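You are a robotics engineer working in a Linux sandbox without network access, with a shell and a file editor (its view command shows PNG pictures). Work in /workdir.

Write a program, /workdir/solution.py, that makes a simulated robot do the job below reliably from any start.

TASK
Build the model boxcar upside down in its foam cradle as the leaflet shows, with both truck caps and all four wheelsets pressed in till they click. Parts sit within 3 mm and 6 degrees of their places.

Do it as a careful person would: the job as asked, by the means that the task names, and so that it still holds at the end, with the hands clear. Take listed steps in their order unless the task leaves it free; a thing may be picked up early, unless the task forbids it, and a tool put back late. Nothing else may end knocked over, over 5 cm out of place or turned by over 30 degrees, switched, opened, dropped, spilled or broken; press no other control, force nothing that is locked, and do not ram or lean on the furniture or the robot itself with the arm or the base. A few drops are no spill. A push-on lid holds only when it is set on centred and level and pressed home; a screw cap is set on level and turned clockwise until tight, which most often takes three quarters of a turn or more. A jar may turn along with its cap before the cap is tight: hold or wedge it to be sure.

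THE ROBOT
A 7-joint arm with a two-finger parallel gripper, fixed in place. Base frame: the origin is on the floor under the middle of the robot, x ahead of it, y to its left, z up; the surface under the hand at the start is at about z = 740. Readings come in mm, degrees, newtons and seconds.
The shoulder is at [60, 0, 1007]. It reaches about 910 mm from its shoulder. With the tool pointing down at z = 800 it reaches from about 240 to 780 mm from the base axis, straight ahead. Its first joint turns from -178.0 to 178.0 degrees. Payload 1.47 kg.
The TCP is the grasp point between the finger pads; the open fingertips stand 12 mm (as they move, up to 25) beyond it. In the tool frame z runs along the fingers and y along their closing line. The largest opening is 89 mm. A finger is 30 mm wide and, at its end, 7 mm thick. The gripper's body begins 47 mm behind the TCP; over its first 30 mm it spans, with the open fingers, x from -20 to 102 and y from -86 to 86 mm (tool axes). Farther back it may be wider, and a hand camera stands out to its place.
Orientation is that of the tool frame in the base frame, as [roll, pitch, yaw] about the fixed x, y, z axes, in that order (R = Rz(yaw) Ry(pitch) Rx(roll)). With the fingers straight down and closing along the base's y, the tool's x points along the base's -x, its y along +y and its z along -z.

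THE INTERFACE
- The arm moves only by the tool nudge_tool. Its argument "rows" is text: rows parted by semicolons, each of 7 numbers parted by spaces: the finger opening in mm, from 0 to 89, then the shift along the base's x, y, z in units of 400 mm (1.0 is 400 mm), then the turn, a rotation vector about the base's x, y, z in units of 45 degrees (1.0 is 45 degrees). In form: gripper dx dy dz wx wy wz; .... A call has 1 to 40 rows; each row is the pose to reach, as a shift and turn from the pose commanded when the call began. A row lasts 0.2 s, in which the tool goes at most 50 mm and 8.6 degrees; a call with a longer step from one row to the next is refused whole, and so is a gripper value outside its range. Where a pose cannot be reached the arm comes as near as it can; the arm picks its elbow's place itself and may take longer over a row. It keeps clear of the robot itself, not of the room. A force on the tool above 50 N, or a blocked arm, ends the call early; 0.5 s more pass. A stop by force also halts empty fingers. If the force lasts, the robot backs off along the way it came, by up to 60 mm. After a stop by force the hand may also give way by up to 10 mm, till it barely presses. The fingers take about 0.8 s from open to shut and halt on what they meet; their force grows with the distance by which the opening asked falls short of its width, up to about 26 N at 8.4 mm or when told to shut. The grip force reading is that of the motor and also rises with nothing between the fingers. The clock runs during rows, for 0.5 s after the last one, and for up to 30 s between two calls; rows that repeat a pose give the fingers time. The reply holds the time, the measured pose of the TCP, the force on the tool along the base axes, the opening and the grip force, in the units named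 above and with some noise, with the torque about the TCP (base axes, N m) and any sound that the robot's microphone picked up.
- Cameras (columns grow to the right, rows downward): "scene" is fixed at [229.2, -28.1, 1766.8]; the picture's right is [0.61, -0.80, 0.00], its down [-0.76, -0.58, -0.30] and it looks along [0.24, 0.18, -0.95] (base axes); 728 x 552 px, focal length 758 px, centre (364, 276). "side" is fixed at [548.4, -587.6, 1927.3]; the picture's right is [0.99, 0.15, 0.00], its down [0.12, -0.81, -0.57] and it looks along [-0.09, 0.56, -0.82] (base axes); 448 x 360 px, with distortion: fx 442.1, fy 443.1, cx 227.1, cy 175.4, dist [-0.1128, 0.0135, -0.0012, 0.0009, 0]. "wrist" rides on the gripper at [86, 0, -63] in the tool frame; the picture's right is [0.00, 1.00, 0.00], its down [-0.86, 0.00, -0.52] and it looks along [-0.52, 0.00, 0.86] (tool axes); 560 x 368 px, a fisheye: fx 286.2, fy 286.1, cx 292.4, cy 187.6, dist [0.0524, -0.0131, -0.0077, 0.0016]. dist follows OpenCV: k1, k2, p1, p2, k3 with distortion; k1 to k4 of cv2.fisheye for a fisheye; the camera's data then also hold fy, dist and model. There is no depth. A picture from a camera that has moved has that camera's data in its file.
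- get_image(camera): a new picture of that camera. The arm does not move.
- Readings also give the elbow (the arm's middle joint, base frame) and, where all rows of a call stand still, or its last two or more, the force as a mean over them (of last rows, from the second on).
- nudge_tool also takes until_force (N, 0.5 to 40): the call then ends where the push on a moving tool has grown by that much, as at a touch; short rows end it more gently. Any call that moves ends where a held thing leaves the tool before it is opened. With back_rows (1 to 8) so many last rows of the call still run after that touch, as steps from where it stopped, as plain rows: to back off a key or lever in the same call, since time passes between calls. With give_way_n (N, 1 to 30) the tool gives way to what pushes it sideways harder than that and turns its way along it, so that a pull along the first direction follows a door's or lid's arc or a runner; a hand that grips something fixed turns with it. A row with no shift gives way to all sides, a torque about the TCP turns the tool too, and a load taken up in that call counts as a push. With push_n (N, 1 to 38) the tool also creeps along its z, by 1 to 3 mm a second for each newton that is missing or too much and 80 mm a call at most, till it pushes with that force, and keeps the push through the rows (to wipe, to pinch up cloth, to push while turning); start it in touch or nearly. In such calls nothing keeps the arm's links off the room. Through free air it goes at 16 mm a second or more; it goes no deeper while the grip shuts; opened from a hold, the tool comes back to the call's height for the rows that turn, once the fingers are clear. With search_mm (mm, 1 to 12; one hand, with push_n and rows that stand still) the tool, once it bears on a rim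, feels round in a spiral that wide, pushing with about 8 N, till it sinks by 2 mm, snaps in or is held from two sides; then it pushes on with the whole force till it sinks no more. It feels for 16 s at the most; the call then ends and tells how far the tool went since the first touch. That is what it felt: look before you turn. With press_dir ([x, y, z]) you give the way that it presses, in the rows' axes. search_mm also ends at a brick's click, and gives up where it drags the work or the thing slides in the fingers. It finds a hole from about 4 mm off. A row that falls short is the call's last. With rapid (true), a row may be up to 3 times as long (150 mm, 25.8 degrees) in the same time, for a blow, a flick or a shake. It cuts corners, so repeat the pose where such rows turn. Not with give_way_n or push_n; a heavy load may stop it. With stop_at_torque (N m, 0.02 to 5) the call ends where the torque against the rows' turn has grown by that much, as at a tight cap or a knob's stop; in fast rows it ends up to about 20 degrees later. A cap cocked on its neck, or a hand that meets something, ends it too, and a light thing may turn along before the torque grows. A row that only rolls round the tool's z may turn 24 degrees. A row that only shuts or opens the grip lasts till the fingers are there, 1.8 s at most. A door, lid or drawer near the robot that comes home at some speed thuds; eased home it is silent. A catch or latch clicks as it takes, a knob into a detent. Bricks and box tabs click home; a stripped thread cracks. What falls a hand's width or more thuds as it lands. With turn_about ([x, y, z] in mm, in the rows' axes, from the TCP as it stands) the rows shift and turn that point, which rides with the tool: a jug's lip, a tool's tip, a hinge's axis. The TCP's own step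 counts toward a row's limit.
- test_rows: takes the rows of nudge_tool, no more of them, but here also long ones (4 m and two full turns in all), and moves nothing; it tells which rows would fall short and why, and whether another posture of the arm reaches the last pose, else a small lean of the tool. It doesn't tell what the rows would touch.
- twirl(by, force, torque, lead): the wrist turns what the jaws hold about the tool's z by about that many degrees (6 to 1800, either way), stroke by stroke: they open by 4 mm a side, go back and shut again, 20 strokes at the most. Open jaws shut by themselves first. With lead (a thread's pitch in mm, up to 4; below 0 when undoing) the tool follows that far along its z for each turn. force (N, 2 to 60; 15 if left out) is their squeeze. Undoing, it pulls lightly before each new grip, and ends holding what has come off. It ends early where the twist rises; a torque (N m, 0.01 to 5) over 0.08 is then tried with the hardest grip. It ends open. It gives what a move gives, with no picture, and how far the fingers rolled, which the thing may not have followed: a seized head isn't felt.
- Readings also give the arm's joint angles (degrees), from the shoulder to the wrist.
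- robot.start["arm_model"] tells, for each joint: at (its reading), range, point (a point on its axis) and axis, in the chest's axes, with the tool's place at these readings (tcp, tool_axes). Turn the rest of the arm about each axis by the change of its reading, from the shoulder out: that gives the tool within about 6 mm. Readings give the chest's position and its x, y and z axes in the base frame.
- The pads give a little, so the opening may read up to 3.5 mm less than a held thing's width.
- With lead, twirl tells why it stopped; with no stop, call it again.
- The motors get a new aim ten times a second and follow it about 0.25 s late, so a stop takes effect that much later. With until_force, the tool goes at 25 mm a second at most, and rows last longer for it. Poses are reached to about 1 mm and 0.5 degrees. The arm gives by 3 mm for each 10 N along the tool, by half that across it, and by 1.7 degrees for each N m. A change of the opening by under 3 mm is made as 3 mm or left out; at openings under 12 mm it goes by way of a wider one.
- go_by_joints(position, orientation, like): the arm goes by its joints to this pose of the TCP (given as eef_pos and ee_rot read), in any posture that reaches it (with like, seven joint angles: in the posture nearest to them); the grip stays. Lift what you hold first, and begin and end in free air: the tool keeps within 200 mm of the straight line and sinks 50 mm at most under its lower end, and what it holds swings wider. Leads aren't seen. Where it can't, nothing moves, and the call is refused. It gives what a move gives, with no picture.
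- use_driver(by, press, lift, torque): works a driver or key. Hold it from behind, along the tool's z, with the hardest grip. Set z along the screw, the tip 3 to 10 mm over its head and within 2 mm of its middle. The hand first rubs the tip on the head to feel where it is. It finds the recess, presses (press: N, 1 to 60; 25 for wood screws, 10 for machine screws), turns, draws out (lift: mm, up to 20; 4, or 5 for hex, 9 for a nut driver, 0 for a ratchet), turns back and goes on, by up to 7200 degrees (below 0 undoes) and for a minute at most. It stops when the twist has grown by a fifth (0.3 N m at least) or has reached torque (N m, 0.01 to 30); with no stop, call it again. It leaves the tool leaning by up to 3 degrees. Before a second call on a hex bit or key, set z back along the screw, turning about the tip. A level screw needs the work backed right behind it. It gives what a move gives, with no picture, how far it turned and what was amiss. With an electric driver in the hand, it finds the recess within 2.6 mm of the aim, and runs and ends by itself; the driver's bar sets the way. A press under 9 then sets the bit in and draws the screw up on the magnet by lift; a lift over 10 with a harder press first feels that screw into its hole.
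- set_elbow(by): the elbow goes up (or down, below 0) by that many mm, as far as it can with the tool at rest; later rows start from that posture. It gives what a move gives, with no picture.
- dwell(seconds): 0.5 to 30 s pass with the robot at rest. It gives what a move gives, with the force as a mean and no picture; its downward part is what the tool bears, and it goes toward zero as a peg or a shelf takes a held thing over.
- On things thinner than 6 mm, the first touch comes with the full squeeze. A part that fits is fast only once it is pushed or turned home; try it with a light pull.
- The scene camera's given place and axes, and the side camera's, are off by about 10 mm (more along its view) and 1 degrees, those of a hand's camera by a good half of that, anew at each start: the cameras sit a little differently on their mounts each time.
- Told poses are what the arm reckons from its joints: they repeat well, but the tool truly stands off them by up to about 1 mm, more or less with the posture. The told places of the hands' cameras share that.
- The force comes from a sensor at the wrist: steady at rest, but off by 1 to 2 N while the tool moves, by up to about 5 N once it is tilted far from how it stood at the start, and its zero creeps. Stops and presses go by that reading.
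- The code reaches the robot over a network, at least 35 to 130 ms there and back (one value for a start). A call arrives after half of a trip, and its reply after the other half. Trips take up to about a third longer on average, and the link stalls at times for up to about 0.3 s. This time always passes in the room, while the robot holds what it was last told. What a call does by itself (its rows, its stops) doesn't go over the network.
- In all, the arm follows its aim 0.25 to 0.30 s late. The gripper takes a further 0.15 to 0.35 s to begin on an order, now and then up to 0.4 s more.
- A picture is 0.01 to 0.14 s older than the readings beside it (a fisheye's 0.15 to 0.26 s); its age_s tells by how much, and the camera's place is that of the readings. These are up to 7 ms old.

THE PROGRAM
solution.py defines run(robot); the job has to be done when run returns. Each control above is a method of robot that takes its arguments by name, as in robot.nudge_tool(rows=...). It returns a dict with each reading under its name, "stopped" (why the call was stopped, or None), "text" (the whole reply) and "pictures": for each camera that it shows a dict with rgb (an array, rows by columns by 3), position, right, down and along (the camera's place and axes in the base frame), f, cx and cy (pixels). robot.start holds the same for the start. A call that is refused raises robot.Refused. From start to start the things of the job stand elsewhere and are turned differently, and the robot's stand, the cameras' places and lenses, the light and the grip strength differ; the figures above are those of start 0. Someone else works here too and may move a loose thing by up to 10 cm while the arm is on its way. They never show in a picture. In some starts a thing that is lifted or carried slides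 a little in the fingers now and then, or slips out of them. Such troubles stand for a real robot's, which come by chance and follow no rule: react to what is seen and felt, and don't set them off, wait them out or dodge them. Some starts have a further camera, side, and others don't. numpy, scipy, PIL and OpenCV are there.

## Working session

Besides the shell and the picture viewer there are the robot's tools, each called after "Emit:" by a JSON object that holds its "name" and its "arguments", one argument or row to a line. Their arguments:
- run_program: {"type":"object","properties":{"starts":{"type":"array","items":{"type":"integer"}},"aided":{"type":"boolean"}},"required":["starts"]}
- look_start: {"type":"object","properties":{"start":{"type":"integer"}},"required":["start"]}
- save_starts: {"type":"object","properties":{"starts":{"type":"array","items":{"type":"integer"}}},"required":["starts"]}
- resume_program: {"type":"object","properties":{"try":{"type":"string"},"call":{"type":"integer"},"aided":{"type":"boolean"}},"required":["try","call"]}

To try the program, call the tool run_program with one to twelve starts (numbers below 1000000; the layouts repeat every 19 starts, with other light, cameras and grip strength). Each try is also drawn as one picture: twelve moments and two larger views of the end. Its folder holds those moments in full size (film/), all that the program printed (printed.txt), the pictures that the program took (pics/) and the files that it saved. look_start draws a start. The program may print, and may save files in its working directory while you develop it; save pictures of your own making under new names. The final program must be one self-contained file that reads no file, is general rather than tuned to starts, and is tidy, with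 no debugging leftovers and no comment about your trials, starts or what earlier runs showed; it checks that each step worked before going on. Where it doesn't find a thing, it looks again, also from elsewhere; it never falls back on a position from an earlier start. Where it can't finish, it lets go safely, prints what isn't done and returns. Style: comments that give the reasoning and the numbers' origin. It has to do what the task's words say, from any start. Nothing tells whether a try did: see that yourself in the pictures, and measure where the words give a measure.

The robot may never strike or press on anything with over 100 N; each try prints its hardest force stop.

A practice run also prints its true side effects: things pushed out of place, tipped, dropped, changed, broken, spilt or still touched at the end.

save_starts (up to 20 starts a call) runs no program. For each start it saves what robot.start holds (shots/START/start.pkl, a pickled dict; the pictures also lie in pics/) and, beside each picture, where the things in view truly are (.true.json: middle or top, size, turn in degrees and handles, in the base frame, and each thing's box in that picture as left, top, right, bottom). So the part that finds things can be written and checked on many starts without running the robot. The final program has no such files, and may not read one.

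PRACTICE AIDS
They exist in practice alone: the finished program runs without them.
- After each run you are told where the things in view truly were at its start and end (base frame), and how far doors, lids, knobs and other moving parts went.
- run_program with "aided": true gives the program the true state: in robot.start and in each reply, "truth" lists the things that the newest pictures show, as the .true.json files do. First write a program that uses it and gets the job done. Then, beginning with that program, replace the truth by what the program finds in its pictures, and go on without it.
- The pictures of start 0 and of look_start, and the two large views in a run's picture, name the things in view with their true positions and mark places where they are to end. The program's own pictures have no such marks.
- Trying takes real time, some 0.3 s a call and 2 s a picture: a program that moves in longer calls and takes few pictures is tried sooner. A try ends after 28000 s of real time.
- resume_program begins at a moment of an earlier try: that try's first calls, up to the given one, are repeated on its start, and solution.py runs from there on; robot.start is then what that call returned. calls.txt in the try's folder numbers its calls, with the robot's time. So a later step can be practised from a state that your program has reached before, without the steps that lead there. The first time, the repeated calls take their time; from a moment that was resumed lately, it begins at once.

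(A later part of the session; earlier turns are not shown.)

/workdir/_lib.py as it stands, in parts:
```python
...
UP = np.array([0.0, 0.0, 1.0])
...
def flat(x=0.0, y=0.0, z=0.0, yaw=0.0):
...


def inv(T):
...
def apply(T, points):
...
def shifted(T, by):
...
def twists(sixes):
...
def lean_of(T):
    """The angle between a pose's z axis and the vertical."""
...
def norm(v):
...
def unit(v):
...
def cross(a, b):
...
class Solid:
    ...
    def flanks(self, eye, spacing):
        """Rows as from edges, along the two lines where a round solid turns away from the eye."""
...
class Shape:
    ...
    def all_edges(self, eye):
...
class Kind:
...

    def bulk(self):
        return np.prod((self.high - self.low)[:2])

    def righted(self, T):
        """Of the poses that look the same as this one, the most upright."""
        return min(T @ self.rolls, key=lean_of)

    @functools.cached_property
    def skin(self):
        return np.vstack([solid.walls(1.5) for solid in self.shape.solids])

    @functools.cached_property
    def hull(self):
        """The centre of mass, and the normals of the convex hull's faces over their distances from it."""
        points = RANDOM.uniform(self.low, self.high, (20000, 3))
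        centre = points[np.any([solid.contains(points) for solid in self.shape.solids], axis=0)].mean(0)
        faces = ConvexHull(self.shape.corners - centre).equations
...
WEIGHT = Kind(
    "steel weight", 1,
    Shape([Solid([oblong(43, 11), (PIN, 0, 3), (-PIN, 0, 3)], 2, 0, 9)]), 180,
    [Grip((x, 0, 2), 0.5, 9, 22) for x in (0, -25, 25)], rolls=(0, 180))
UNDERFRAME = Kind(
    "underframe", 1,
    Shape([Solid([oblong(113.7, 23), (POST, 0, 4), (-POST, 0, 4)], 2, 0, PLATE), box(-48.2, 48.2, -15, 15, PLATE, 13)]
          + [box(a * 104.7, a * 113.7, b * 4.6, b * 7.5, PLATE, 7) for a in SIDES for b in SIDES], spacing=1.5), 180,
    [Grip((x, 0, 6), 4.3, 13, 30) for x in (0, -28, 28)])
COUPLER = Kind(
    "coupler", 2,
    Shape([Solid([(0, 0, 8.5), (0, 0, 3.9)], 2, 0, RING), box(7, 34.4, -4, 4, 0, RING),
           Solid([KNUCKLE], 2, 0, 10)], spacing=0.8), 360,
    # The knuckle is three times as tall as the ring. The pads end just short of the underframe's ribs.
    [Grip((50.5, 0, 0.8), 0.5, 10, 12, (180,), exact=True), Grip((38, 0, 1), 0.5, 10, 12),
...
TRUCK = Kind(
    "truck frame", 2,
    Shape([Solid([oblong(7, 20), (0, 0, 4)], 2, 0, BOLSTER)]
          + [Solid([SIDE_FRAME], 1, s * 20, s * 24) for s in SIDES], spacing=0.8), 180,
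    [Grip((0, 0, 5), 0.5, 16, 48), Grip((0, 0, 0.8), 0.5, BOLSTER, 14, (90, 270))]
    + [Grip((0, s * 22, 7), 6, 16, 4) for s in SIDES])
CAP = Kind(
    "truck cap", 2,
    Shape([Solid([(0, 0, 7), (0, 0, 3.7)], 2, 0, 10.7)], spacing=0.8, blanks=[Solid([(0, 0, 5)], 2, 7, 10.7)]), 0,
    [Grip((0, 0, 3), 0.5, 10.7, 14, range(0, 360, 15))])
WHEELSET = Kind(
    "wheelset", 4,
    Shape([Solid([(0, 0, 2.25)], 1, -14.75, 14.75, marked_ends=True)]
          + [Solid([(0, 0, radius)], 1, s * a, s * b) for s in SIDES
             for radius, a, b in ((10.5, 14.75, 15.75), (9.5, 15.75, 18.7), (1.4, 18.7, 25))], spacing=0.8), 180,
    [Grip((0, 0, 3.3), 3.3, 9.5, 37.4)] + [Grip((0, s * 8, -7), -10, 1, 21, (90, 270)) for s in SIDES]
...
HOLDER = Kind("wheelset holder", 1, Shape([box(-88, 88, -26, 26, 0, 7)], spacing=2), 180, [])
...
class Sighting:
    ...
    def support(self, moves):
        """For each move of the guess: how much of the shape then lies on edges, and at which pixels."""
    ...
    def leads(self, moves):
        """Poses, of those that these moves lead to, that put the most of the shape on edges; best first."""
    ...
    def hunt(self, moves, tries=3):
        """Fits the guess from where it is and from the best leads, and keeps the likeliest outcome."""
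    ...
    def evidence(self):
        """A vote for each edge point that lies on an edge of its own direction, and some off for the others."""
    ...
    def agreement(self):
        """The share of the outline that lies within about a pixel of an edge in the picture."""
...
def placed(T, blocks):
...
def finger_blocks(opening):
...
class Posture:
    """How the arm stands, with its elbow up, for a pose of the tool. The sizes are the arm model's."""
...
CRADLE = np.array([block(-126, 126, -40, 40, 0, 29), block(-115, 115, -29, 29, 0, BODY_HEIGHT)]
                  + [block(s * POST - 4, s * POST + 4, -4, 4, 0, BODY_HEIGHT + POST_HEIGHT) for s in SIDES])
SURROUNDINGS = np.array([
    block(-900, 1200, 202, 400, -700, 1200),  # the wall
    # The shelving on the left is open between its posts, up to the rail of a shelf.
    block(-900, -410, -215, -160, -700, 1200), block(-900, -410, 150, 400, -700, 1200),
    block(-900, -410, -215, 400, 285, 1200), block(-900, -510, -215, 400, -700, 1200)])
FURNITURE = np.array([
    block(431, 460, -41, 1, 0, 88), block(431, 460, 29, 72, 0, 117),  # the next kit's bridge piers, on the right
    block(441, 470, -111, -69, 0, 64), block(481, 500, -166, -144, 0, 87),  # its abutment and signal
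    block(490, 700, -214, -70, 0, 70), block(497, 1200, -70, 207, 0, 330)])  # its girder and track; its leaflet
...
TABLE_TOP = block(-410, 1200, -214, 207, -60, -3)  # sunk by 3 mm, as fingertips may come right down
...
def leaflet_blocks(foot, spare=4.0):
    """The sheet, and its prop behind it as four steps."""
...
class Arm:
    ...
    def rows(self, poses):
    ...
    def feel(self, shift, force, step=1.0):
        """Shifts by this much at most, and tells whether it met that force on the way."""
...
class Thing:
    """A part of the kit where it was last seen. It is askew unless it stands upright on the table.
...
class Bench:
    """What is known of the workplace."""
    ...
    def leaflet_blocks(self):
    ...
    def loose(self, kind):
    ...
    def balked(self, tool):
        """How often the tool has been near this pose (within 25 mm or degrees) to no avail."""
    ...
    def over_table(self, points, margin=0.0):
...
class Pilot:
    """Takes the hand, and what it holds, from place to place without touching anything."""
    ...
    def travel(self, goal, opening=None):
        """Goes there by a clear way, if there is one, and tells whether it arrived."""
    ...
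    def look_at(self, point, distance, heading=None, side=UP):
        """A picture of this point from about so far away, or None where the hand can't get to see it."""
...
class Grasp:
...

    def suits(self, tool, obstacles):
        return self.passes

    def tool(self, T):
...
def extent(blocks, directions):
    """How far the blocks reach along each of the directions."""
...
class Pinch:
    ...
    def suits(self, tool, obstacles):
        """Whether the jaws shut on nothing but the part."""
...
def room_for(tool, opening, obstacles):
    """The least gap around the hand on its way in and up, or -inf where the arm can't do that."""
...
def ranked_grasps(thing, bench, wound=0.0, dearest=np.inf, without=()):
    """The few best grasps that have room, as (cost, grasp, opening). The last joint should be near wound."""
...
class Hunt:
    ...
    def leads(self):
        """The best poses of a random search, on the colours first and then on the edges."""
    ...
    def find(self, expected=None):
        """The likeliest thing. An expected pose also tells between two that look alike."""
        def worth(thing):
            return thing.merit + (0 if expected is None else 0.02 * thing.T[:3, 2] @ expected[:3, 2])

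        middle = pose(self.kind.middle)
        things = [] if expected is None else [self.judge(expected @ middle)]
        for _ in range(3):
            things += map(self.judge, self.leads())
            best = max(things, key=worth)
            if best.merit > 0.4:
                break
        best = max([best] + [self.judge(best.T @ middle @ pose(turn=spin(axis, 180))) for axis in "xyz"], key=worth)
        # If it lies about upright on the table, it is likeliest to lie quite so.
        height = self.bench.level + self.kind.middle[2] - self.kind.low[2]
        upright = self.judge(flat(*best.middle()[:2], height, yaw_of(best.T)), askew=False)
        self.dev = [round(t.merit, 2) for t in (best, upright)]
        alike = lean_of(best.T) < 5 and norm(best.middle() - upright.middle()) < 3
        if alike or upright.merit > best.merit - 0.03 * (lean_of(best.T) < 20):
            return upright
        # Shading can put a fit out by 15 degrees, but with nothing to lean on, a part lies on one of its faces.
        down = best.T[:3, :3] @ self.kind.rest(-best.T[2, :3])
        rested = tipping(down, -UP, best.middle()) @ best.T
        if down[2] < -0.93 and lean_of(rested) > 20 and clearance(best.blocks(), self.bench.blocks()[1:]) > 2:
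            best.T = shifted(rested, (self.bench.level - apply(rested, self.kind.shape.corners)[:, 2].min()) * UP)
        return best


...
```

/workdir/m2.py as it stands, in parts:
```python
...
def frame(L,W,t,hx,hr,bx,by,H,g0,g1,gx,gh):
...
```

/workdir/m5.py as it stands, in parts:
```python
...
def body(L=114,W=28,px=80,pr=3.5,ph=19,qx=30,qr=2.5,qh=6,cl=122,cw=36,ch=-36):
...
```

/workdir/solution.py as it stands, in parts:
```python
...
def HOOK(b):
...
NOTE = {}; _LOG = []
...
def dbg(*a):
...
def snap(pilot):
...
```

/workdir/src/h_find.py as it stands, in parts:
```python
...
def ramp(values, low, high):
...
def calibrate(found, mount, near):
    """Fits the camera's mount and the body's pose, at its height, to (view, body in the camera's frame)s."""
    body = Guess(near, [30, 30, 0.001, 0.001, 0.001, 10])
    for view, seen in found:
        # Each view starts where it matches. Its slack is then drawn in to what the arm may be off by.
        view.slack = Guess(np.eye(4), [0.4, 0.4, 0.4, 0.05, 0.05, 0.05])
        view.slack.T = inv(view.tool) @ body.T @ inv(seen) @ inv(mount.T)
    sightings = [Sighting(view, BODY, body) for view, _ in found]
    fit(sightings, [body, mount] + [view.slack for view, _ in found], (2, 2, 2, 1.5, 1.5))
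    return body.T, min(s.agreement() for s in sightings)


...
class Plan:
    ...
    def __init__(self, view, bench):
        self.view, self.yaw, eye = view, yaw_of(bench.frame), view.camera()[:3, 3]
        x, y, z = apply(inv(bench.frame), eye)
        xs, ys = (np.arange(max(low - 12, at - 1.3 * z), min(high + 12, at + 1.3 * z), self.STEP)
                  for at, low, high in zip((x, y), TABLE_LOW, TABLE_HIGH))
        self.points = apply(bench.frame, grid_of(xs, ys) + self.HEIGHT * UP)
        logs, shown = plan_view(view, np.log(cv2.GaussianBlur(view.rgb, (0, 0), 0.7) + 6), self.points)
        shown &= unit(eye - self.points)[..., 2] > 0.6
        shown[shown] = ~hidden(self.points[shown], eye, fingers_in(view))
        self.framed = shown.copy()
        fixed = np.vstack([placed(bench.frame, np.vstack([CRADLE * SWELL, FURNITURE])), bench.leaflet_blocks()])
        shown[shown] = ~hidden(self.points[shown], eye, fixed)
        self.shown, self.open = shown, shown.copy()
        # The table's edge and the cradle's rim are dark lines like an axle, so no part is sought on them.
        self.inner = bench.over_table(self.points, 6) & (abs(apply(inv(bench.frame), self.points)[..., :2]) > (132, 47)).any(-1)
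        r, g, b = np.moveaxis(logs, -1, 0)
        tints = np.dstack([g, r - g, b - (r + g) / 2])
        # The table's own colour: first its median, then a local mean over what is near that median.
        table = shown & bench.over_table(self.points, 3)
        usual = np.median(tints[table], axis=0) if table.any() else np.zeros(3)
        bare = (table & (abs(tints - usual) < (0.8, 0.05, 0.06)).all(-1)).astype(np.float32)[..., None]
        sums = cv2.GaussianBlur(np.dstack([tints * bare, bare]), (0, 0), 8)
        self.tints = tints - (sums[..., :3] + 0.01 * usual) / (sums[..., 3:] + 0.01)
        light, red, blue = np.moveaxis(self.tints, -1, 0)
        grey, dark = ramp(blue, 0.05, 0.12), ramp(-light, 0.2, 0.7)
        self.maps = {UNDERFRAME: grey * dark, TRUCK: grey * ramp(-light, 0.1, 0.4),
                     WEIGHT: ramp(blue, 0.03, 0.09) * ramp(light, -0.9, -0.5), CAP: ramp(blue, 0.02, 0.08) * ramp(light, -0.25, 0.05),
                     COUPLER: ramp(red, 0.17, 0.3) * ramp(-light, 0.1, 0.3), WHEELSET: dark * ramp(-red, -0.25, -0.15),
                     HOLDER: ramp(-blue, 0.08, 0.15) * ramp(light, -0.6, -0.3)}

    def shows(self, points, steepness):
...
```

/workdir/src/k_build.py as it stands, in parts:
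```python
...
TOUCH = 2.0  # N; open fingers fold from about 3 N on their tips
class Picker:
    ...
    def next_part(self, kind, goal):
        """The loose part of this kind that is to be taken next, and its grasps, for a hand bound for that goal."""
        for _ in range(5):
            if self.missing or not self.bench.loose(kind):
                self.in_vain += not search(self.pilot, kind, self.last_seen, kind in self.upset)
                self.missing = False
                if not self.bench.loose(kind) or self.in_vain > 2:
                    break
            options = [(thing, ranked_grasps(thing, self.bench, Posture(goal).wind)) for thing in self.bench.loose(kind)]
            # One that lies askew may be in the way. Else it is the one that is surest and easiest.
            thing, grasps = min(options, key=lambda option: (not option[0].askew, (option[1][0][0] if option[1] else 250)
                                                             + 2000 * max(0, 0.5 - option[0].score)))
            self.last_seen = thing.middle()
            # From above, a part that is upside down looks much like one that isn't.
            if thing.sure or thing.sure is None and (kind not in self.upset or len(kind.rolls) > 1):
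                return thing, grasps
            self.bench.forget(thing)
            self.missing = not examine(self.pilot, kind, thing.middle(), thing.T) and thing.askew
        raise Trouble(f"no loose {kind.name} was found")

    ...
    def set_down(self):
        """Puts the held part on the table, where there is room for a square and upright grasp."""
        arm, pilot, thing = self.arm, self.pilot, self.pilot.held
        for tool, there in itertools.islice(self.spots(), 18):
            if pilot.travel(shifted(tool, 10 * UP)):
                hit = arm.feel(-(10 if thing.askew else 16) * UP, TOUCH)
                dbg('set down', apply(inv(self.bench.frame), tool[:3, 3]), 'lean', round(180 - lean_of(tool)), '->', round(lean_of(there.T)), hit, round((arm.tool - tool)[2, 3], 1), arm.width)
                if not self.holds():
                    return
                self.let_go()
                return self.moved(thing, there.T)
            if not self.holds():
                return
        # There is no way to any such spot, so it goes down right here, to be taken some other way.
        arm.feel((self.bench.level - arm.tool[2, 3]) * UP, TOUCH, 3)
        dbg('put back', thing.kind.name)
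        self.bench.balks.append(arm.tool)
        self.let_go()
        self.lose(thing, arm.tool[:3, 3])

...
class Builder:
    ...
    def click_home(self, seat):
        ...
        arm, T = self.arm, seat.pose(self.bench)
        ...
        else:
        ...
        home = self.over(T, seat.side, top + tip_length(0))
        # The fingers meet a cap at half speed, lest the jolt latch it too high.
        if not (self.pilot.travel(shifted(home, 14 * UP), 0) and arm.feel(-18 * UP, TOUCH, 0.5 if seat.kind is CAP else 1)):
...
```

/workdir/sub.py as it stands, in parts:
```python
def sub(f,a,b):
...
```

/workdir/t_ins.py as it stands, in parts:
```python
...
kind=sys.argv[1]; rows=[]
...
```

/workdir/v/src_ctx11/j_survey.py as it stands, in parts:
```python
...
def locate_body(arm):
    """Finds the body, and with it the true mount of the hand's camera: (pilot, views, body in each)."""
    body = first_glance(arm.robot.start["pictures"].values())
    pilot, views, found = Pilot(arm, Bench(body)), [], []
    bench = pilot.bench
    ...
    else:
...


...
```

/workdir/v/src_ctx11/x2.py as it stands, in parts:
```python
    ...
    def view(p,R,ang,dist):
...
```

```bash
cd /workdir; cat src/a_geom.py; sed -n 1,94p src/d_fit.py; sed -n 199,240p src/d_fit.py
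```

```text
import copy
import functools
import itertools
import re

import cv2
import numpy as np
from scipy.spatial import ConvexHull
from scipy.spatial.transform import Rotation


# ---------------------------------------------------------------- poses
# A pose is a 4 x 4 matrix, in mm. Angles are in degrees.

UP = np.array([0.0, 0.0, 1.0])


def pose(place=(0, 0, 0), turn=None):
    T = np.eye(4)
    T[:3, 3] = place
    if turn is not None:
        T[:3, :3] = turn
    return T


def spin(axis, degrees):
    return Rotation.from_euler(axis, degrees, degrees=True).as_matrix()


def flat(x=0.0, y=0.0, z=0.0, yaw=0.0):
    return pose((x, y, z), spin("z", yaw))


def inv(T):
    return pose(-T[:3, :3].T @ T[:3, 3], T[:3, :3].T)


def apply(T, points):
    return np.asarray(points, float) @ T[:3, :3].T + T[:3, 3]


def shifted(T, by):
    return pose(T[:3, 3] + by, T[:3, :3])


def twist(six):
    """The pose for a shift and a rotation vector."""
    return pose(six[:3], Rotation.from_rotvec(six[3:], degrees=True).as_matrix())


def twists(sixes):
    T = np.tile(np.eye(4), (len(sixes), 1, 1))
    T[:, :3, :3], T[:, :3, 3] = Rotation.from_rotvec(sixes[:, 3:], degrees=True).as_matrix(), sixes[:, :3]
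    return T


def untwist(T):
    return np.r_[T[:3, 3], Rotation.from_matrix(T[:3, :3]).as_rotvec(degrees=True)]


def yaw_of(T):
    return np.degrees(np.arctan2(T[1, 0], T[0, 0]))


def lean_of(T):
    """The angle between a pose's z axis and the vertical."""
    return np.degrees(np.arccos(np.clip(T[2, 2], -1, 1)))


def wrap(angle, period=360.0):
    return (angle + period / 2) % period - period / 2


def norm(v):
    return np.linalg.norm(v, axis=-1)


def unit(v):
    return v / np.maximum(norm(v), 1e-9)[..., None]


def cross(a, b):
    return np.array([a[1] * b[2] - a[2] * b[1], a[2] * b[0] - a[0] * b[2], a[0] * b[1] - a[1] * b[0]])


def tipping(start, end, about=np.zeros(3)):
    """The least turn about a point that takes one direction to another."""
    axis = cross(start, end)
    turn = Rotation.from_rotvec(unit(axis) * np.arctan2(norm(axis), start @ end)).as_matrix()
    return pose(about - turn @ about, turn)


def downward(heading):
    """The tool's axes with the fingers straight down and the camera towards this heading."""
    return spin("z", heading) @ np.diag([1.0, -1.0, -1.0])


# ---------------------------------------------------------------- fitting shapes to pictures

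class Guess:
    """A pose to be fitted, with the spread of what is known beforehand (mm and degrees, own axes)."""

    def __init__(self, T, spread):
        self.T, self.prior, self.spread = T.copy(), T.copy(), np.array(spread, float)


def told_pose(picture):
    axes = np.c_[picture["right"], picture["down"], picture["along"]]
    return pose(picture["position"], Rotation.from_matrix(axes).as_matrix())


class View:
    """A picture with its lens, the tool's pose and the opening of the fingers at that moment."""

    def __init__(self, picture, tool, mount, opening=None):
        self.rgb = np.asarray(picture["rgb"], np.float32)[..., :3]
        self.focal = np.array([picture["f"], picture.get("fy", picture["f"])])
        self.centre = np.array([picture["cx"], picture["cy"]])
        self.fisheye = picture.get("model") == "fisheye"
        self.dist = np.array(picture.get("dist", np.zeros(5)), float)
        self.tool, self.mount, self.opening = tool, mount, opening
        self.slack = Guess(np.eye(4), [1e-4] * 6)
        # The root evens out the grain. Differences of hue count double: they have a third of the grain.
        tones = cv2.GaussianBlur(np.sqrt(self.rgb + 8) * 16, (0, 0), 0.5)
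        self.tones = 2 * tones - tones.mean(-1, keepdims=True)

    def tensor(self):
        """The structure tensor: the local means of gx gx, gx gy and gy gy, over all colours."""
        gx, gy = (cv2.Sobel(self.tones, -1, *order) / 8 for order in ((1, 0), (0, 1)))
        return cv2.GaussianBlur(np.dstack([(a * b).sum(-1) for a, b in ((gx, gx), (gx, gy), (gy, gy))]), (0, 0), 1)

    def camera(self):
        return self.tool @ self.slack.T @ self.mount.T

    def project(self, points):
        """Pixels for points in the camera's frame."""
        x, z, k = points[..., :2], points[..., 2:], self.dist
        if self.fisheye:
            t = np.arctan2(norm(x)[..., None], z)
            q = unit(x) * t * (1 + k[0] * t**2 + k[1] * t**4 + k[2] * t**6 + k[3] * t**8)
        else:
            q = x / np.maximum(z, 1e-3)
            r2 = np.minimum(norm(q)[..., None] ** 2, 2.0)
            q = q * (1 + k[0] * r2 + k[1] * r2**2 + k[4] * r2**3)
        return q * self.focal + self.centre

    def pixels(self, points):
        """Pixels for points in the base frame."""
        return self.project(apply(inv(self.camera()), points))

    def framed(self, uv, margin=3):
        height, width = self.rgb.shape[:2]
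        inside = (uv >= margin).all(-1) & (uv <= np.array([width, height]) - 1 - margin).all(-1)
        # The fisheye's corners are black from about 1.05 focal lengths out.
        return inside & (norm((uv - self.centre) / self.focal) < 1.0)


def sample(image, uv):
    """Bilinear samples of a picture at an array of pixels."""
    x = np.clip(uv[..., 0], 0, image.shape[1] - 1.001)
    y = np.clip(uv[..., 1], 0, image.shape[0] - 1.001)
    i, j = y.astype(int), x.astype(int)
    a, b = (y - i)[..., None], (x - j)[..., None]
    return ((image[i, j] * (1 - b) + image[i, j + 1] * b) * (1 - a)
            + (image[i + 1, j] * (1 - b) + image[i + 1, j + 1] * b) * a)


def sharpness(tensor, normals, grain):
    """How much of the change in the picture runs along these normals, 0 to 1; little if it is faint."""
    (xx, xy, yy), (x, y) = np.moveaxis(tensor, -1, 0), np.moveaxis(normals, -1, 0)
    return (xx * x * x + 2 * xy * x * y + yy * y * y) / (xx + yy + grain)


class Sighting:
    """One shape in one view. Its guess is in the tool's frame if it is held, else in the base frame.

    The screens are other sightings in that view which may stand in front of it.
    """

    def __init__(self, view, shape, guess, held=False, screens=()):
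        self.view, self.shape, self.guess, self.held, self.screens = view, shape, guess, held, list(screens)

    def in_camera(self):
        camera = self.view.mount.T if self.held else self.view.camera()
        return inv(camera) @ self.guess.T

    def outline(self):
        """Finds the edge points in sight, their pixels, and the outward normals in the picture."""
        view, T = self.view, self.in_camera()
        rows, outer, self.index = self.shape.seen_edges(inv(T)[:3, 3])
def fit(sightings, guesses, reaches=(5, 3, 2, 1.5, 1.5)):
    """Moves the guesses till the shapes lie on their edges: Gauss-Newton with a shrinking search."""
    at = {g: slice(6 * k, 6 * k + 6) for k, g in enumerate(guesses)}
    for reach in reaches:
        for sighting in sightings:
            sighting.match(reach)
        for _ in range(3):
            H = np.diag(np.concatenate([g.spread**-2.0 for g in guesses]))
            b = H @ np.concatenate([untwist(inv(g.T) @ g.prior) for g in guesses])
            for sighting in sightings:
                residuals, weights, slopes = sighting.equations(0.8 * reach)
                slopes = {g: J for g, J in slopes.items() if g in at}
                for g, J in slopes.items():
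                    b[at[g]] += J.T @ (weights * residuals)
                    for h, K in slopes.items():
                        H[at[g], at[h]] += J.T @ (K * weights[:, None])
            step = np.linalg.solve(H, b)
            for g in guesses:
                g.T = g.T @ twist(step[at[g]])
    return np.sqrt(np.diag(np.linalg.inv(H))).reshape(-1, 6)


def register(sightings):
    """Finds their view's slack, from shapes whose poses are known.

    The arm's reckoning and the body's play in its cradle add up to 3 mm. That is more than a fit
    pulls in where edges run side by side, so the fit is also tried from the best of a grid of shifts.
    """
    view, results = sightings[0].view, []
    shifts = np.array(list(itertools.product(np.arange(-3.5, 3.6, 0.25), np.arange(-2.5, 2.6, 0.25), [0])))
    scores = sum(s.support(inv(s.guess.T) @ view.tool @ twists(np.c_[-shifts, 0 * shifts]) @ inv(view.tool) @ s.guess.T)[0]
                 for s in sightings)
    start = np.zeros(3)
    for doubt in (0, 12, 12, 12):  # where little is in sight, a dozen votes may come by chance
        view.slack.T = pose(start)
        fit(sightings, [view.slack], (2, 1.5))
        results.append((sum(s.evidence() for s in sightings) - 5 * norm(view.slack.T[:3, 3]) ** 2 - doubt, view.slack.T))
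        start = shifts[scores.argmax()]
        scores[norm(shifts - start) < 0.8] = 0
    view.slack.T = max(results, key=lambda result: result[0])[1]
```

```bash
cd /workdir; cat src/b_shape.py; grep -n "dbg\|NOTE\|snap(\|HOOK\|\.dev\b\|LOST\|__str__" src/[a-l]_*.py | cut -c1-70
```

```text
# ---------------------------------------------------------------- shapes

class Solid:
    """Outlines (the first is the outer one, the rest are holes), extruded along an axis.

    An outline is a circle (a, b, radius) or an anticlockwise list of corners, in the two
    other axes. With marked_ends, the ends count as edges also where they meet another solid.
    """

    SKIN = 0.04  # edge points stand off by this much, so that a solid doesn't hide its own edges

    def __init__(self, outlines, axis, lo, hi, marked_ends=False):
        self.outlines, self.lo, self.hi = outlines, min(lo, hi), max(lo, hi)
        self.marked_ends = marked_ends
        self.axes = np.eye(3)[[k for k in range(3) if k != axis] + [axis]]
        loops = []
        for k, outline in enumerate(outlines):
            if np.ndim(outline) == 1:
                t = np.linspace(0, 2 * np.pi, 24, endpoint=False)
                radius = outline[2] / (np.cos(np.pi / 24) if k else 1)
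                outline = np.c_[np.cos(t), np.sin(t)] * radius + outline[:2]
            loops.append(np.array(outline, float))
        self.tails = np.vstack(loops)
        self.sides = np.vstack([np.roll(loop, -1, 0) - loop for loop in loops])
        self.corners = np.array([np.r_[c, h] for c in loops[0] for h in (lo, hi)]) @ self.axes

    def covers(self, q):
        """Which plane points lie within the outlines (even-odd rule)."""
        t = (q[:, 1:] - self.tails[:, 1]) / np.where(self.sides[:, 1] == 0, 1e-12, self.sides[:, 1])
        crossed = (t >= 0) & (t < 1) & (q[:, :1] < self.tails[:, 0] + t * self.sides[:, 0])
        return crossed.sum(1) % 2 == 1

    def contains(self, points):
        q = points @ self.axes.T
        return (q[:, 2] > self.lo) & (q[:, 2] < self.hi) & self.covers(q[:, :2] + 1e-7)

    def hides(self, points, eye):
        """For which points the line of sight from the eye passes through this solid."""
        p = points @ self.axes.T
        d = self.axes @ eye - p
        d[d == 0] = 1e-9
        t0 = (np.r_[self.tails.min(0), self.lo] - p) / d
        t1 = (np.r_[self.tails.max(0), self.hi] - p) / d
        enter = np.maximum(np.minimum(t0, t1).max(1), 0)
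        leave = np.minimum(np.maximum(t0, t1).min(1), 1)
        hit = leave > enter
        if hit.any():
            q = (p + d * enter[:, None])[hit, :2] + 1e-7
            run = (d * (leave - enter)[:, None])[hit, :2]
            gap = self.tails - q[:, None]
            det = run[:, :1] * self.sides[:, 1] - run[:, 1:] * self.sides[:, 0]
            det[det == 0] = 1e-12
            s = (gap[..., 0] * self.sides[:, 1] - gap[..., 1] * self.sides[:, 0]) / det
            t = (gap[..., 0] * run[:, 1:] - gap[..., 1] * run[:, :1]) / det
            cuts = ((s > 0) & (s < 1) & (t >= 0) & (t <= 1)).any(1)
            hit[hit] = cuts | self.covers(q + run / 2)
        return hit

    def heights(self, spacing):
        n = max(1, int((self.hi - self.lo) / spacing + 0.37))
        return self.lo + (self.hi - self.lo) * (np.arange(n) + 0.5) / n

    def walls(self, spacing):
        """Points all over the faces that run along the axis."""
        ring = np.vstack([tail + np.outer(np.arange(0, 1, spacing / norm(side)), side)
                          for tail, side in zip(self.tails, self.sides)])
        heights = np.linspace(self.lo, self.hi, 2 + int((self.hi - self.lo) / spacing))
        return np.array([np.r_[q, h] for q in ring for h in heights]) @ self.axes

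    def edges(self, spacing):
        """Rows of (point, direction, normal of one face, normal of the other) along the edges."""
        rows = []
        for k, outline in enumerate(self.outlines):
            sign = -1 if k else 1
            if np.ndim(outline) == 1:
                n = max(16, int(2 * np.pi * outline[2] / spacing))
                t = (np.arange(n) + 0.5) * 2 * np.pi / n
                rim = [(outline[:2] + outline[2] * o, sign * o) for o in np.c_[np.cos(t), np.sin(t)]]
            else:
                corners = np.array(outline, float)
                sides = np.roll(corners, -1, 0) - corners
                outs = sign * unit(sides[:, ::-1] * [1, -1])
                rim = []
                for corner, side, out, before in zip(corners, sides, outs, np.roll(outs, 1, 0)):
                    n = int(norm(side) / spacing + 0.37)
                    rim += [(corner + side * (i + 0.5) / n, out) for i in range(n)]
                    if before @ side < -0.3 * norm(side):
                        rows += [(np.r_[corner, h], UP, np.r_[before, 0], np.r_[out, 0])
                                 for h in self.heights(spacing)]
            for (q, out), (h, way) in itertools.product(rim, ((self.lo, -1), (self.hi, 1))):
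                if self.marked_ends:
                    h -= way * 3 * self.SKIN
                rows.append((np.r_[q, h], np.r_[-out[1], out[0], 0], np.r_[out, 0], way * UP))
        return np.array(rows) @ self.axes

    def flanks(self, eye, spacing):
        """Rows as from edges, along the two lines where a round solid turns away from the eye."""
        outline = self.outlines[0]
        if np.ndim(outline) != 1:
            return np.zeros((0, 4, 3))
        to_eye = (self.axes @ eye)[:2] - outline[:2]
        if norm(to_eye) < 1.5 * outline[2]:
            return np.zeros((0, 4, 3))
        rows = []
        for way in (-1, 1):
            t = np.arctan2(to_eye[1], to_eye[0]) + way * np.arccos(outline[2] / norm(to_eye))
            out, round_ = np.array([np.cos(t), np.sin(t), 0]), np.array([-np.sin(t), np.cos(t), 0])
            rows += [(np.r_[outline[:2], h] + outline[2] * out, UP, out + 0.1 * round_, out - 0.1 * round_)
                     for h in self.heights(spacing)]
        return np.array(rows) @ self.axes


def box(x0, x1, y0, y1, z0, z1):
    (x0, x1), (y0, y1) = sorted((x0, x1)), sorted((y0, y1))
    return Solid([[(x0, y0), (x1, y0), (x1, y1), (x0, y1)]], 2, z0, z1)


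def oblong(x, y):
    return [(-x, -y), (x, -y), (x, y), (-x, y)]


class Shape:
    """A rigid thing made of solids. The blanks only hide things: they have no edges to be matched."""

    def __init__(self, solids, spacing=1.2, blanks=()):
        self.solids, self.spacing, self.blanks = solids, spacing, list(blanks)
        self.corners = np.vstack([s.corners for s in solids + self.blanks])
        kept = [np.zeros((0, 4, 3))]
        for solid in solids:
            rows = solid.edges(spacing)
            seam = np.zeros(len(rows), bool)
            for other, (a, b) in itertools.product(solids + self.blanks, ((2, 3), (3, 2))):
                if other is not solid:
                    seam |= other.contains(rows[:, 0] + Solid.SKIN * (2 * rows[:, a] - rows[:, b]))
            kept.append(rows[~seam])
        self.rows = np.vstack(kept)

    def hides(self, points, eye):
        hidden = np.zeros(len(points), bool)
        for solid in self.solids + self.blanks:
            hidden |= solid.hides(points, eye)
        return hidden

    def all_edges(self, eye):
        return np.vstack([self.rows] + [s.flanks(eye, self.spacing) for s in self.solids])

    def seen_edges(self, eye):
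        """The edge rows in sight of the eye, and which of them are outline rather than crease."""
        rows = self.all_edges(eye)
        facing = np.einsum("nkj,nj->nk", rows[:, 2:], eye - rows[:, 0]) > 0
        seen = facing.any(1)
        seen[seen] = ~self.hides(rows[seen, 0] + Solid.SKIN * (rows[seen, 2] + rows[seen, 3]), eye)
        return rows[seen], ~facing[seen].all(1), np.flatnonzero(seen)


src/i_grasp.py:16:        self.dev = (grip.width, turn, tilt, slide, s
src/i_grasp.py:43:    def __str__(self): return 'w%g turn %d tilt %d s
src/i_grasp.py:106:    def __str__(self): return 'pinch w%.0f %s cost 
src/i_grasp.py:166:                        options[-1].dev = 'tilt %d 
src/i_stray.py:183:        self.dev = [round(t.merit, 2) for t in (bes
src/i_stray.py:205:        dbg('examine', kind.name, apply(inv(bench.f
src/i_stray.py:206:        NOTE.setdefault('hunts', []).append((len(pi
src/j_survey.py:94:            dbg('search', kind.name, apply(inv(benc
src/k_build.py:60:            dbg('approach', thing.kind.name, self.gr
src/k_build.py:65:        dbg('approach', thing.kind.name, self.grasp,
src/k_build.py:92:                dbg('drag', thing.kind.name, shift, 
src/k_build.py:97:        dbg('no way', thing.kind.name)
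src/k_build.py:115:        dbg('down', touched, round(short, 2))
src/k_build.py:120:            dbg('shut', arm.width, grasp.width)
src/k_build.py:150:            dbg('LOST', pilot.held.kind.name, apply
src/k_build.py:151:            print('LOST', pilot.held.kind.name, len
src/k_build.py:194:                dbg('set down', apply(inv(self.benc
src/k_build.py:203:        dbg('put back', thing.kind.name)
src/k_build.py:249:    def __str__(self):
src/k_build.py:278:            snap(self.pilot)
src/k_build.py:293:                dbg('adopt', seat)
src/k_build.py:313:        dbg('give up', seat)
src/k_build.py:354:        NOTE.setdefault('fits', []).append((len(sel
src/k_build.py:355:        self.dev = 'slack %s body %.2f truck %s' % 
src/k_build.py:363:        dbg('measure', self.dev, 'hand', untwist(in
src/k_build.py:393:            dbg('off', off)
src/k_build.py:416:            dbg('sunk', seat, round(short, 2))
src/k_build.py:423:                dbg('search', round(short, 2))
src/k_build.py:454:        dbg('check', seat, self.dev, untwist(inv(se
src/k_build.py:482:        dbg('press', seat, round(short, 1), force i
src/k_build.py:500:            dbg('final', self.dev)
src/k_build.py:512:                    dbg('square', turn, arm.width)
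src/l_main.py:18:        bench = pilot.bench; NOTE['body'] = bench.bod
```

```bash
cd /workdir; cat > strip.py <<'E'
"""Builds the final solution.py from src/, without the development lines."""
import glob,re,sys,ast,collections
src=''.join(open(f).read() for f in sorted(glob.glob('/workdir/src/[a-l]_*.py')))
src=re.sub(r"    def __str__\(self\): return [^\n]*\n\n","",src)
DEV=("dbg(","NOTE","snap(","print('LOST'","self.dev =","options[-1].dev","bench = pilot.bench; NOTE")
src=''.join(l for l in src.splitlines(True) if not l.strip().startswith(DEV)).rstrip()+"\n"
out=sys.argv[1]; open(out,'w').write(src)
tree=ast.parse(src); L=src.splitlines()
print(len(L),'lines; leftovers',re.findall(r"dbg|NOTE|HOOK|\.dev\b|snap\(",src))
print('long',[(i+1,len(l)) for i,l in enumerate(L) if len(l)>120])
loads=collections.Counter(n.id for n in ast.walk(tree) if isinstance(n,ast.Name) and isinstance(n.ctx,ast.Load))
attrs=collections.Counter(n.attr for n in ast.walk(tree) if isinstance(n,ast.Attribute) and isinstance(n.ctx,ast.Load))
for n in ast.walk(tree):
    if isinstance(n,(ast.FunctionDef,ast.ClassDef)) and not loads[n.name] and not attrs[n.name] and not n.name.startswith('__') and n.name!='run': print('unused def',n.name)
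    if isinstance(n,ast.Attribute) and isinstance(n.ctx,ast.Store) and not attrs[n.attr]: print('unused attr',n.attr,n.lineno)
    if isinstance(n,ast.FunctionDef):
        used={m.id for m in ast.walk(n) if isinstance(m,ast.Name) and isinstance(m.ctx,ast.Load)}
        for name in {m.id for m in ast.walk(n) if isinstance(m,ast.Name) and isinstance(m.ctx,ast.Store)}|{a.arg for a in n.args.args}:
            if name not in used and name not in('_','self'): print('unused local',name,'in',n.name)
for n in tree.body:
    if isinstance(n,ast.Assign):
        for m in ast.walk(n):
            if isinstance(m,ast.Name) and isinstance(m.ctx,ast.Store) and not loads[m.id]: print('unused global',m.id)
for i in range(len(L)-3):
    if L[i].startswith(('def ','class ','# ----','@')) and i>2 and not L[i-1].startswith(('@','#')) and (L[i-1] or (L[i-2] and not L[i-2].startswith('#')) or not L[i-3] and not L[i-2] and not L[i-1]): print('spacing',i+1,L[i][:40])
E
python strip.py v/final.py; grep -n "\.index\|all_edges\|= fit(\|calibrate(\|return fit" v/final.py; awk 'length>120 {print NR": "$0}' v/final.py | cut -c1-175
```

```text
2464 lines; leftovers []
long [(574, 125), (619, 123), (625, 121), (928, 128), (1244, 128), (1256, 134), (1335, 123), (1481, 125), (1504, 124), (1530, 130), (1605, 125), (1810, 122), (1960, 121), (1962, 121), (2105, 125), (2110, 128), (2385, 124), (2391, 122)]
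unused local views in locate_body
unused local obstacles in suits
unused local tool in suits
unused local hit in set_down
spacing 1935 # --------------------------------------
spacing 2438 # --------------------------------------
241:    def all_edges(self, eye):
246:        rows = self.all_edges(eye)
484:        rows, outer, self.index = self.shape.seen_edges(inv(T)[:3, 3])
494:        self.points, self.outer, self.index = rows[:, 0], outer[seen], self.index[seen]
1166:def calibrate(found, mount, near):
1860:    bench.set_body(calibrate(found, arm.mount, bench.body)[0])
1867:    bench.set_body(calibrate(found, arm.mount, touched)[0])
1879:    bench.set_body(calibrate(found, pilot.arm.mount, bench.body)[0])
574:         self.guess.T = self.guess.prior = next(self.leads([flat(yaw=yaw) for yaw in range(-reach, reach + 1)]), self.guess.T)
619:     scores = sum(s.support(inv(s.guess.T) @ view.tool @ twists(np.c_[-shifts, 0 * shifts]) @ inv(view.tool) @ s.guess.T)[0]
625:         results.append((sum(s.evidence() for s in sightings) - 5 * norm(view.slack.T[:3, 3]) ** 2 - doubt, view.slack.T))
928:         return np.vstack([placed(self.frame, np.vstack([[TABLE_TOP], CRADLE, SURROUNDINGS, FURNITURE])), self.leaflet_blocks()])
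1244:         self.inner = bench.over_table(self.points, 6) & (abs(apply(inv(bench.frame), self.points)[..., :2]) > (132, 47)).any(-1)
1256:                      WEIGHT: ramp(blue, 0.03, 0.09) * ramp(light, -0.9, -0.5), CAP: ramp(blue, 0.02, 0.08) * ramp(light, -0.25, 0.05),
1335:     sighting.hunt([flat(x, 0, -z) for x in np.arange(-reach, reach + 0.1, 0.5) for z in range(0, 1 if small else 9, 2)], 4)
1481:                                extent(finger_blocks(round(width) + 12), downs) + 1, extent(Posture.HAND, downs) + 8], axis=0)
1504:             yield shifted(tool, -middle), shifted(fallen, -middle - apply(fallen, self.kind.shape.corners)[:, 2].min() * UP)
1530:         lines = [axis, *Rotation.from_rotvec(np.outer(range(0, 180, 30), axis), degrees=True).apply(unit(cross(axis, UP + 1e-3)))]
1605:         tools = [tool for tool in tools if not bench.balked(tool) and room_for(tool, 0, obstacles) > 2][:40] if pulls else []
1810:         views = [pilot.look_at(point, 260 if kind is UNDERFRAME else 180, side=bench.frame[:3, :3] @ unit(np.array(side)))
1960:             options = [(thing, ranked_grasps(thing, self.bench, Posture(goal).wind)) for thing in self.bench.loose(kind)]
1962:             thing, grasps = min(options, key=lambda option: (not option[0].askew, (option[1][0][0] if option[1] else 250)
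2105:                 tool, there = flat(*point, heading + turn) @ release, Thing(thing.kind, flat(*point, heading + turn) @ lying)
2110:                     if there.askew or any(cost < 12 for cost, _, _ in ranked_grasps(there, bench, dearest=12, without=[thing])):
2385:         if not (self.pilot.travel(shifted(home, 14 * UP), 0) and arm.feel(-18 * UP, TOUCH, 0.5 if seat.kind is CAP else 1)):
2391:         for force in np.arange(5 if seat.kind is CAP else 8, 18 if seat.clicked else 28, 1.5) if abs(short) < 3.5 else ():
```

```bash
cd /workdir; python - <<'E'
from sub import sub
sub('b_shape','''    def all_edges(self, eye):
        return np.vstack([self.rows] + [s.flanks(eye, self.spacing) for s in self.solids])

''','')
sub('b_shape','''        rows = self.all_edges(eye)
''','''        rows = np.vstack([self.rows] + [s.flanks(eye, self.spacing) for s in self.solids])
''')
sub('b_shape',"return rows[seen], ~facing[seen].all(1), np.flatnonzero(seen)","return rows[seen], ~facing[seen].all(1)")
sub('d_fit',"rows, outer, self.index = self","rows, outer = self")
sub('d_fit',"self.points, self.outer, self.index = rows[:, 0], outer[seen], self.index[seen]","self.points, self.outer = rows[:, 0], outer[seen]")
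sub('d_fit',"""    return np.sqrt(np.diag(np.linalg.inv(H))).reshape(-1, 6)
""","")
sub('d_fit',"""        self.guess.T = self.guess.prior = next(self.leads([flat(yaw=yaw) for yaw in range(-reach, reach + 1)]), self.guess.T)
""","""        turns = [flat(yaw=yaw) for yaw in range(-reach, reach + 1)]
        self.guess.T = self.guess.prior = next(self.leads(turns), self.guess.T)
""")
sub('d_fit',"""    scores = sum(s.support(inv(s.guess.T) @ view.tool @ twists(np.c_[-shifts, 0 * shifts]) @ inv(view.tool) @ s.guess.T)[0]
                 for s in sightings)
""","""    moves = view.tool @ twists(np.c_[-shifts, 0 * shifts]) @ inv(view.tool)
    scores = sum(s.support(inv(s.guess.T) @ moves @ s.guess.T)[0] for s in sightings)
""")
sub('d_fit',"""        results.append((sum(s.evidence() for s in sightings) - 5 * norm(view.slack.T[:3, 3]) ** 2 - doubt, view.slack.T))
""","""        merit = sum(s.evidence() for s in sightings) - 5 * norm(view.slack.T[:3, 3]) ** 2 - doubt
        results.append((merit, view.slack.T))
""")
sub('g_pilot',"""        return np.vstack([placed(self.frame, np.vstack([[TABLE_TOP], CRADLE, SURROUNDINGS, FURNITURE])), self.leaflet_blocks()])
""","""        room = np.vstack([[TABLE_TOP], CRADLE, SURROUNDINGS, FURNITURE])
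        return np.vstack([placed(self.frame, room), self.leaflet_blocks()])
""")
sub('h_find',"""    return body.T, min(s.agreement() for s in sightings)
""","""    return body.T
""")
sub('j_survey',"calibrate(found, arm.mount, bench.body)[0]","calibrate(found, arm.mount, bench.body)")
sub('j_survey',"calibrate(found, arm.mount, touched)[0]","calibrate(found, arm.mount, touched)")
sub('j_survey',"calibrate(found, pilot.arm.mount, bench.body)[0]","calibrate(found, pilot.arm.mount, bench.body)")
sub('j_survey',"pilot, views, found = Pilot(arm, Bench(body)), [], []","pilot, found = Pilot(arm, Bench(body)), []")
sub('j_survey',"(pilot, views, body in each)","(pilot, [(view, body in it), ...])")
sub('h_find',"""        self.inner = bench.over_table(self.points, 6) & (abs(apply(inv(bench.frame), self.points)[..., :2]) > (132, 47)).any(-1)
""","""        off_cradle = (abs(apply(inv(bench.frame), self.points)[..., :2]) > (132, 47)).any(-1)
        self.inner = bench.over_table(self.points, 6) & off_cradle
""")
sub('h_find',"""        grey, dark = ramp(blue, 0.05, 0.12), ramp(-light, 0.2, 0.7)
        self.maps = {UNDERFRAME: grey * dark, TRUCK: grey * ramp(-light, 0.1, 0.4),
                     WEIGHT: ramp(blue, 0.03, 0.09) * ramp(light, -0.9, -0.5), CAP: ramp(blue, 0.02, 0.08) * ramp(light, -0.25, 0.05),
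                     COUPLER: ramp(red, 0.17, 0.3) * ramp(-light, 0.1, 0.3), WHEELSET: dark * ramp(-red, -0.25, -0.15),
                     HOLDER: ramp(-blue, 0.08, 0.15) * ramp(light, -0.6, -0.3)}
""","""        # The table is cream, so grey and white are bluer than it, rust is redder and wood is yellower.
        # The ramps lie between the tints of the parts and those of shadows on the table.
        grey, dark = ramp(blue, 0.05, 0.12), ramp(-light, 0.2, 0.7)
        self.maps = {UNDERFRAME: grey * dark,
                     TRUCK: grey * ramp(-light, 0.1, 0.4),
                     WEIGHT: ramp(blue, 0.03, 0.09) * ramp(light, -0.9, -0.5),
                     CAP: ramp(blue, 0.02, 0.08) * ramp(light, -0.25, 0.05),
                     COUPLER: ramp(red, 0.17, 0.3) * ramp(-light, 0.1, 0.3),
                     WHEELSET: dark * ramp(-red, -0.25, -0.15),
                     HOLDER: ramp(-blue, 0.08, 0.15) * ramp(light, -0.6, -0.3)}
""")
sub('h_find',"""    sighting.hunt([flat(x, 0, -z) for x in np.arange(-reach, reach + 0.1, 0.5) for z in range(0, 1 if small else 9, 2)], 4)
""","""    sags = (0,) if small else range(0, 9, 2)
    sighting.hunt([flat(x, 0, -z) for x in np.arange(-reach, reach + 0.1, 0.5) for z in sags], 4)
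""")
sub('i_grasp',"""                               extent(finger_blocks(round(width) + 12), downs) + 1, extent(Posture.HAND, downs) + 8], axis=0)
""","""                               extent(finger_blocks(round(width) + 12), downs) + 1,
                               extent(Posture.HAND, downs) + 8], axis=0)
""")
sub('i_grasp',"""            yield shifted(tool, -middle), shifted(fallen, -middle - apply(fallen, self.kind.shape.corners)[:, 2].min() * UP)
""","""            yield shifted(tool, -middle), self.kind.grounded(shifted(fallen, -middle), 0)
""")
sub('c_parts',"""    @functools.cached_property
    def skin(self):""","""    def grounded(self, T, level):
        \"\"\"This pose, raised or lowered till the part touches a floor at that level.\"\"\"
        return shifted(T, (level - apply(T, self.shape.corners)[:, 2].min()) * UP)

    @functools.cached_property
    def skin(self):""")
sub('i_stray',"best.T = shifted(rested, (self.bench.level - apply(rested, self.kind.shape.corners)[:, 2].min()) * UP)","best.T = self.kind.grounded(rested, self.bench.level)")
sub('i_grasp',"""        lines = [axis, *Rotation.from_rotvec(np.outer(range(0, 180, 30), axis), degrees=True).apply(unit(cross(axis, UP + 1e-3)))]
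""","""        turns = Rotation.from_rotvec(np.outer(range(0, 180, 30), axis), degrees=True)
        lines = [axis, *turns.apply(unit(cross(axis, UP + 1e-3)))]
""")
sub('i_grasp',"""        tools = [tool for tool in tools if not bench.balked(tool) and room_for(tool, 0, obstacles) > 2][:40] if pulls else []
""","""        tools = [tool for tool in tools if pulls and not bench.balked(tool) and room_for(tool, 0, obstacles) > 2][:40]
""")
sub('i_stray',"""    bench = pilot.bench
    for first in (True, False):
        views = [pilot.look_at(point, 260 if kind is UNDERFRAME else 180, side=bench.frame[:3, :3] @ unit(np.array(side)))
                 for side in ((0, -0.5, 0.87), (0.45, 0.05, 0.87), (-0.45, 0.05, 0.87))]
""","""    bench = pilot.bench
    sides = unit(np.array([(0, -0.5, 0.87), (0.45, 0.05, 0.87), (-0.45, 0.05, 0.87)])) @ bench.frame[:3, :3].T
    for first in (True, False):
        views = [pilot.look_at(point, 260 if kind is UNDERFRAME else 180, side=side) for side in sides]
""")
sub('k_build',"""            options = [(thing, ranked_grasps(thing, self.bench, Posture(goal).wind)) for thing in self.bench.loose(kind)]
            # One that lies askew may be in the way. Else it is the one that is surest and easiest.
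            thing, grasps = min(options, key=lambda option: (not option[0].askew, (option[1][0][0] if option[1] else 250)
                                                             + 2000 * max(0, 0.5 - option[0].score)))
""","""            thing, grasps = min(((thing, ranked_grasps(thing, self.bench, Posture(goal).wind))
                                 for thing in self.bench.loose(kind)), key=precedence)
""")
sub('k_build',"""for a hand bound for that goal.\"\"\"
""","""for a hand bound for that goal.\"\"\"
        def precedence(option):
            \"\"\"One that lies askew may be in the way. Else it is the one that is surest and easiest.\"\"\"
            thing, grasps = option
            return not thing.askew, (grasps[0][0] if grasps else 250) + 2000 * max(0, 0.5 - thing.score)

""")
sub('k_build',"""                tool, there = flat(*point, heading + turn) @ release, Thing(thing.kind, flat(*point, heading + turn) @ lying)
""","""                place = flat(*point, heading + turn)
                tool, there = place @ release, Thing(thing.kind, place @ lying)
""")
sub('k_build',"""                    if there.askew or any(cost < 12 for cost, _, _ in ranked_grasps(there, bench, dearest=12, without=[thing])):
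""","""                    grasps = [] if there.askew else ranked_grasps(there, bench, dearest=12, without=[thing])
                    if there.askew or any(cost < 12 for cost, _, _ in grasps):
""")
sub('k_build',"""        if not (self.pilot.travel(shifted(home, 14 * UP), 0) and arm.feel(-18 * UP, TOUCH, 0.5 if seat.kind is CAP else 1)):
""","""        step, lightest = (0.5, 5) if seat.kind is CAP else (1, 8)
        if not (self.pilot.travel(shifted(home, 14 * UP), 0) and arm.feel(-18 * UP, TOUCH, step)):
""")
sub('k_build',"# The fingers meet a cap at half speed, lest the jolt latch it too high.","# The fingers meet a cap slowly and lightly, lest a jolt latch it too high.")
sub('k_build',"np.arange(5 if seat.kind is CAP else 8, 18 if","np.arange(lightest, 18 if")
sub('k_build',"""                hit = arm.feel(-(10 if thing.askew else 16) * UP, TOUCH)
""","""                arm.feel(-(10 if thing.askew else 16) * UP, TOUCH)
""")
sub('k_build',"round(lean_of(there.T)), hit,","round(lean_of(there.T)), bool(arm.stopped),")
sub('i_grasp',"""    def suits(self, tool, obstacles):
        return self.passes
""","""    def suits(self, _tool, _obstacles):
        return self.passes
""")
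E
tail -c 300 src/j_survey.py | cat -A | tail -4; tail -c 100 src/k_build.py | cat -A | tail -3; sed 's/<2.25/<(8.5 if "coup" in kind else 2.25)/' t_ins.py > t_ins2.py; python t_ins2.py coupler "runs/03[6-9]_start*" | cut -c1-120 | head -50
```

```text
                    return True$
        bench.unseen[:] = 1$
    return False$
$
        if seat.truck is truck and seat.thing:$
                seat.thing.T = seat.pose(self.bench)$
128 first tries 96 missed 24 second 7 third 2 fourth 1
ok pct of shut,agree,x,y,z
[[11.8   0.8  -2.33 -1.3  -1.33]
 [11.9   0.83 -1.29 -0.39  0.09]
 [12.    0.89 -0.43  0.25  1.18]
 [12.1   0.92  0.43  0.88  1.95]
 [12.23  0.93  1.17  1.63  2.63]]
036_start304 162 (16.28, 11.8, 0.25, 0.41, -0.45, -0.3) 1.38 -> []
036_start311 114 (15.45, 11.8, 0.85, -0.42, 0.87, 1.62) -0.42 -> [1.56]
036_start314 112 (14.63, 12.0, 0.88, 0.19, 0.05, 0.59) 0.6 -> [1.3]
036_start315 119 (15.26, 12.0, 0.9, 0.41, -0.1, -0.78) -0.55 -> [1.15]
036_start320 110 (15.4, 11.9, 0.85, 0.45, 0.65, 1.22) -0.66 -> [1.05]
037_start313 159 (15.17, 12.0, 0.91, -0.58, -0.08, 0.9) -0.67 -> [15.51, 0.85]
037_start315 108 (15.35, 12.0, 0.89, 0.73, -0.0, 0.75) -0.63 -> [15.25, 1.44]
037_start323 115 (15.29, 12.0, 0.88, -0.58, -0.01, 1.6) -0.45 -> [0.66]
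037_start323 163 (17.23, 12.0, 0.85, -0.03, -0.12, -0.15) -0.44 -> [2.11]
037_start324 154 (16.0, 11.9, 0.83, -2.22, -0.37, 1.76) 0.25 -> [16.28, 4.68]
037_start330 123 (15.13, 11.9, 0.85, -0.72, 0.47, 1.25) -0.71 -> [0.49]
037_start331 109 (15.43, 12.1, 0.87, -0.44, -0.06, 1.58) 0.04 -> [1.17]
037_start332 187 (15.49, 12.1, 0.89, -0.4, 0.28, 1.61) 0.18 -> [15.34, 0.82]
038_start326 122 (14.72, 11.9, 0.9, -0.38, 0.51, 0.61) 0.15 -> [0.5]
038_start335 172 (15.06, 12.1, 0.88, -0.1, 0.05, 0.59) 0.06 -> [15.48, 15.29, 5.48]
038_start338 150 (16.18, 12.0, 0.9, -1.11, 0.63, 1.19) -0.65 -> [0.8]
038_start339 110 (15.57, 12.0, 0.91, -0.18, -0.2, 1.2) -0.29 -> [1.92]
038_start340 107 (15.32, 12.0, 0.92, 1.07, 0.8, 1.54) -0.82 -> [1.59]
038_start341 154 (16.03, 12.0, 0.83, -0.92, 0.31, 2.11) 0.05 -> [1.44]
039_start343 126 (15.47, 12.0, 0.91, -0.26, 0.61, -1.05) -0.64 -> [1.23]
039_start347 137 (15.48, 12.1, 0.92, 0.42, 0.56, 1.14) -0.66 -> [1.25]
039_start349 118 (15.78, 11.8, 0.57, 6.53, -1.74, -10.95) 2.5 -> [26.64, 19.22, 9.78]
039_start351 129 (15.9, 11.9, 0.92, -0.54, 0.34, 0.94) -0.38 -> [15.23, 1.04]
039_start352 114 (9.64, 12.0, 0.94, -1.14, -0.04, 0.36) -0.3 -> [1.33]
```

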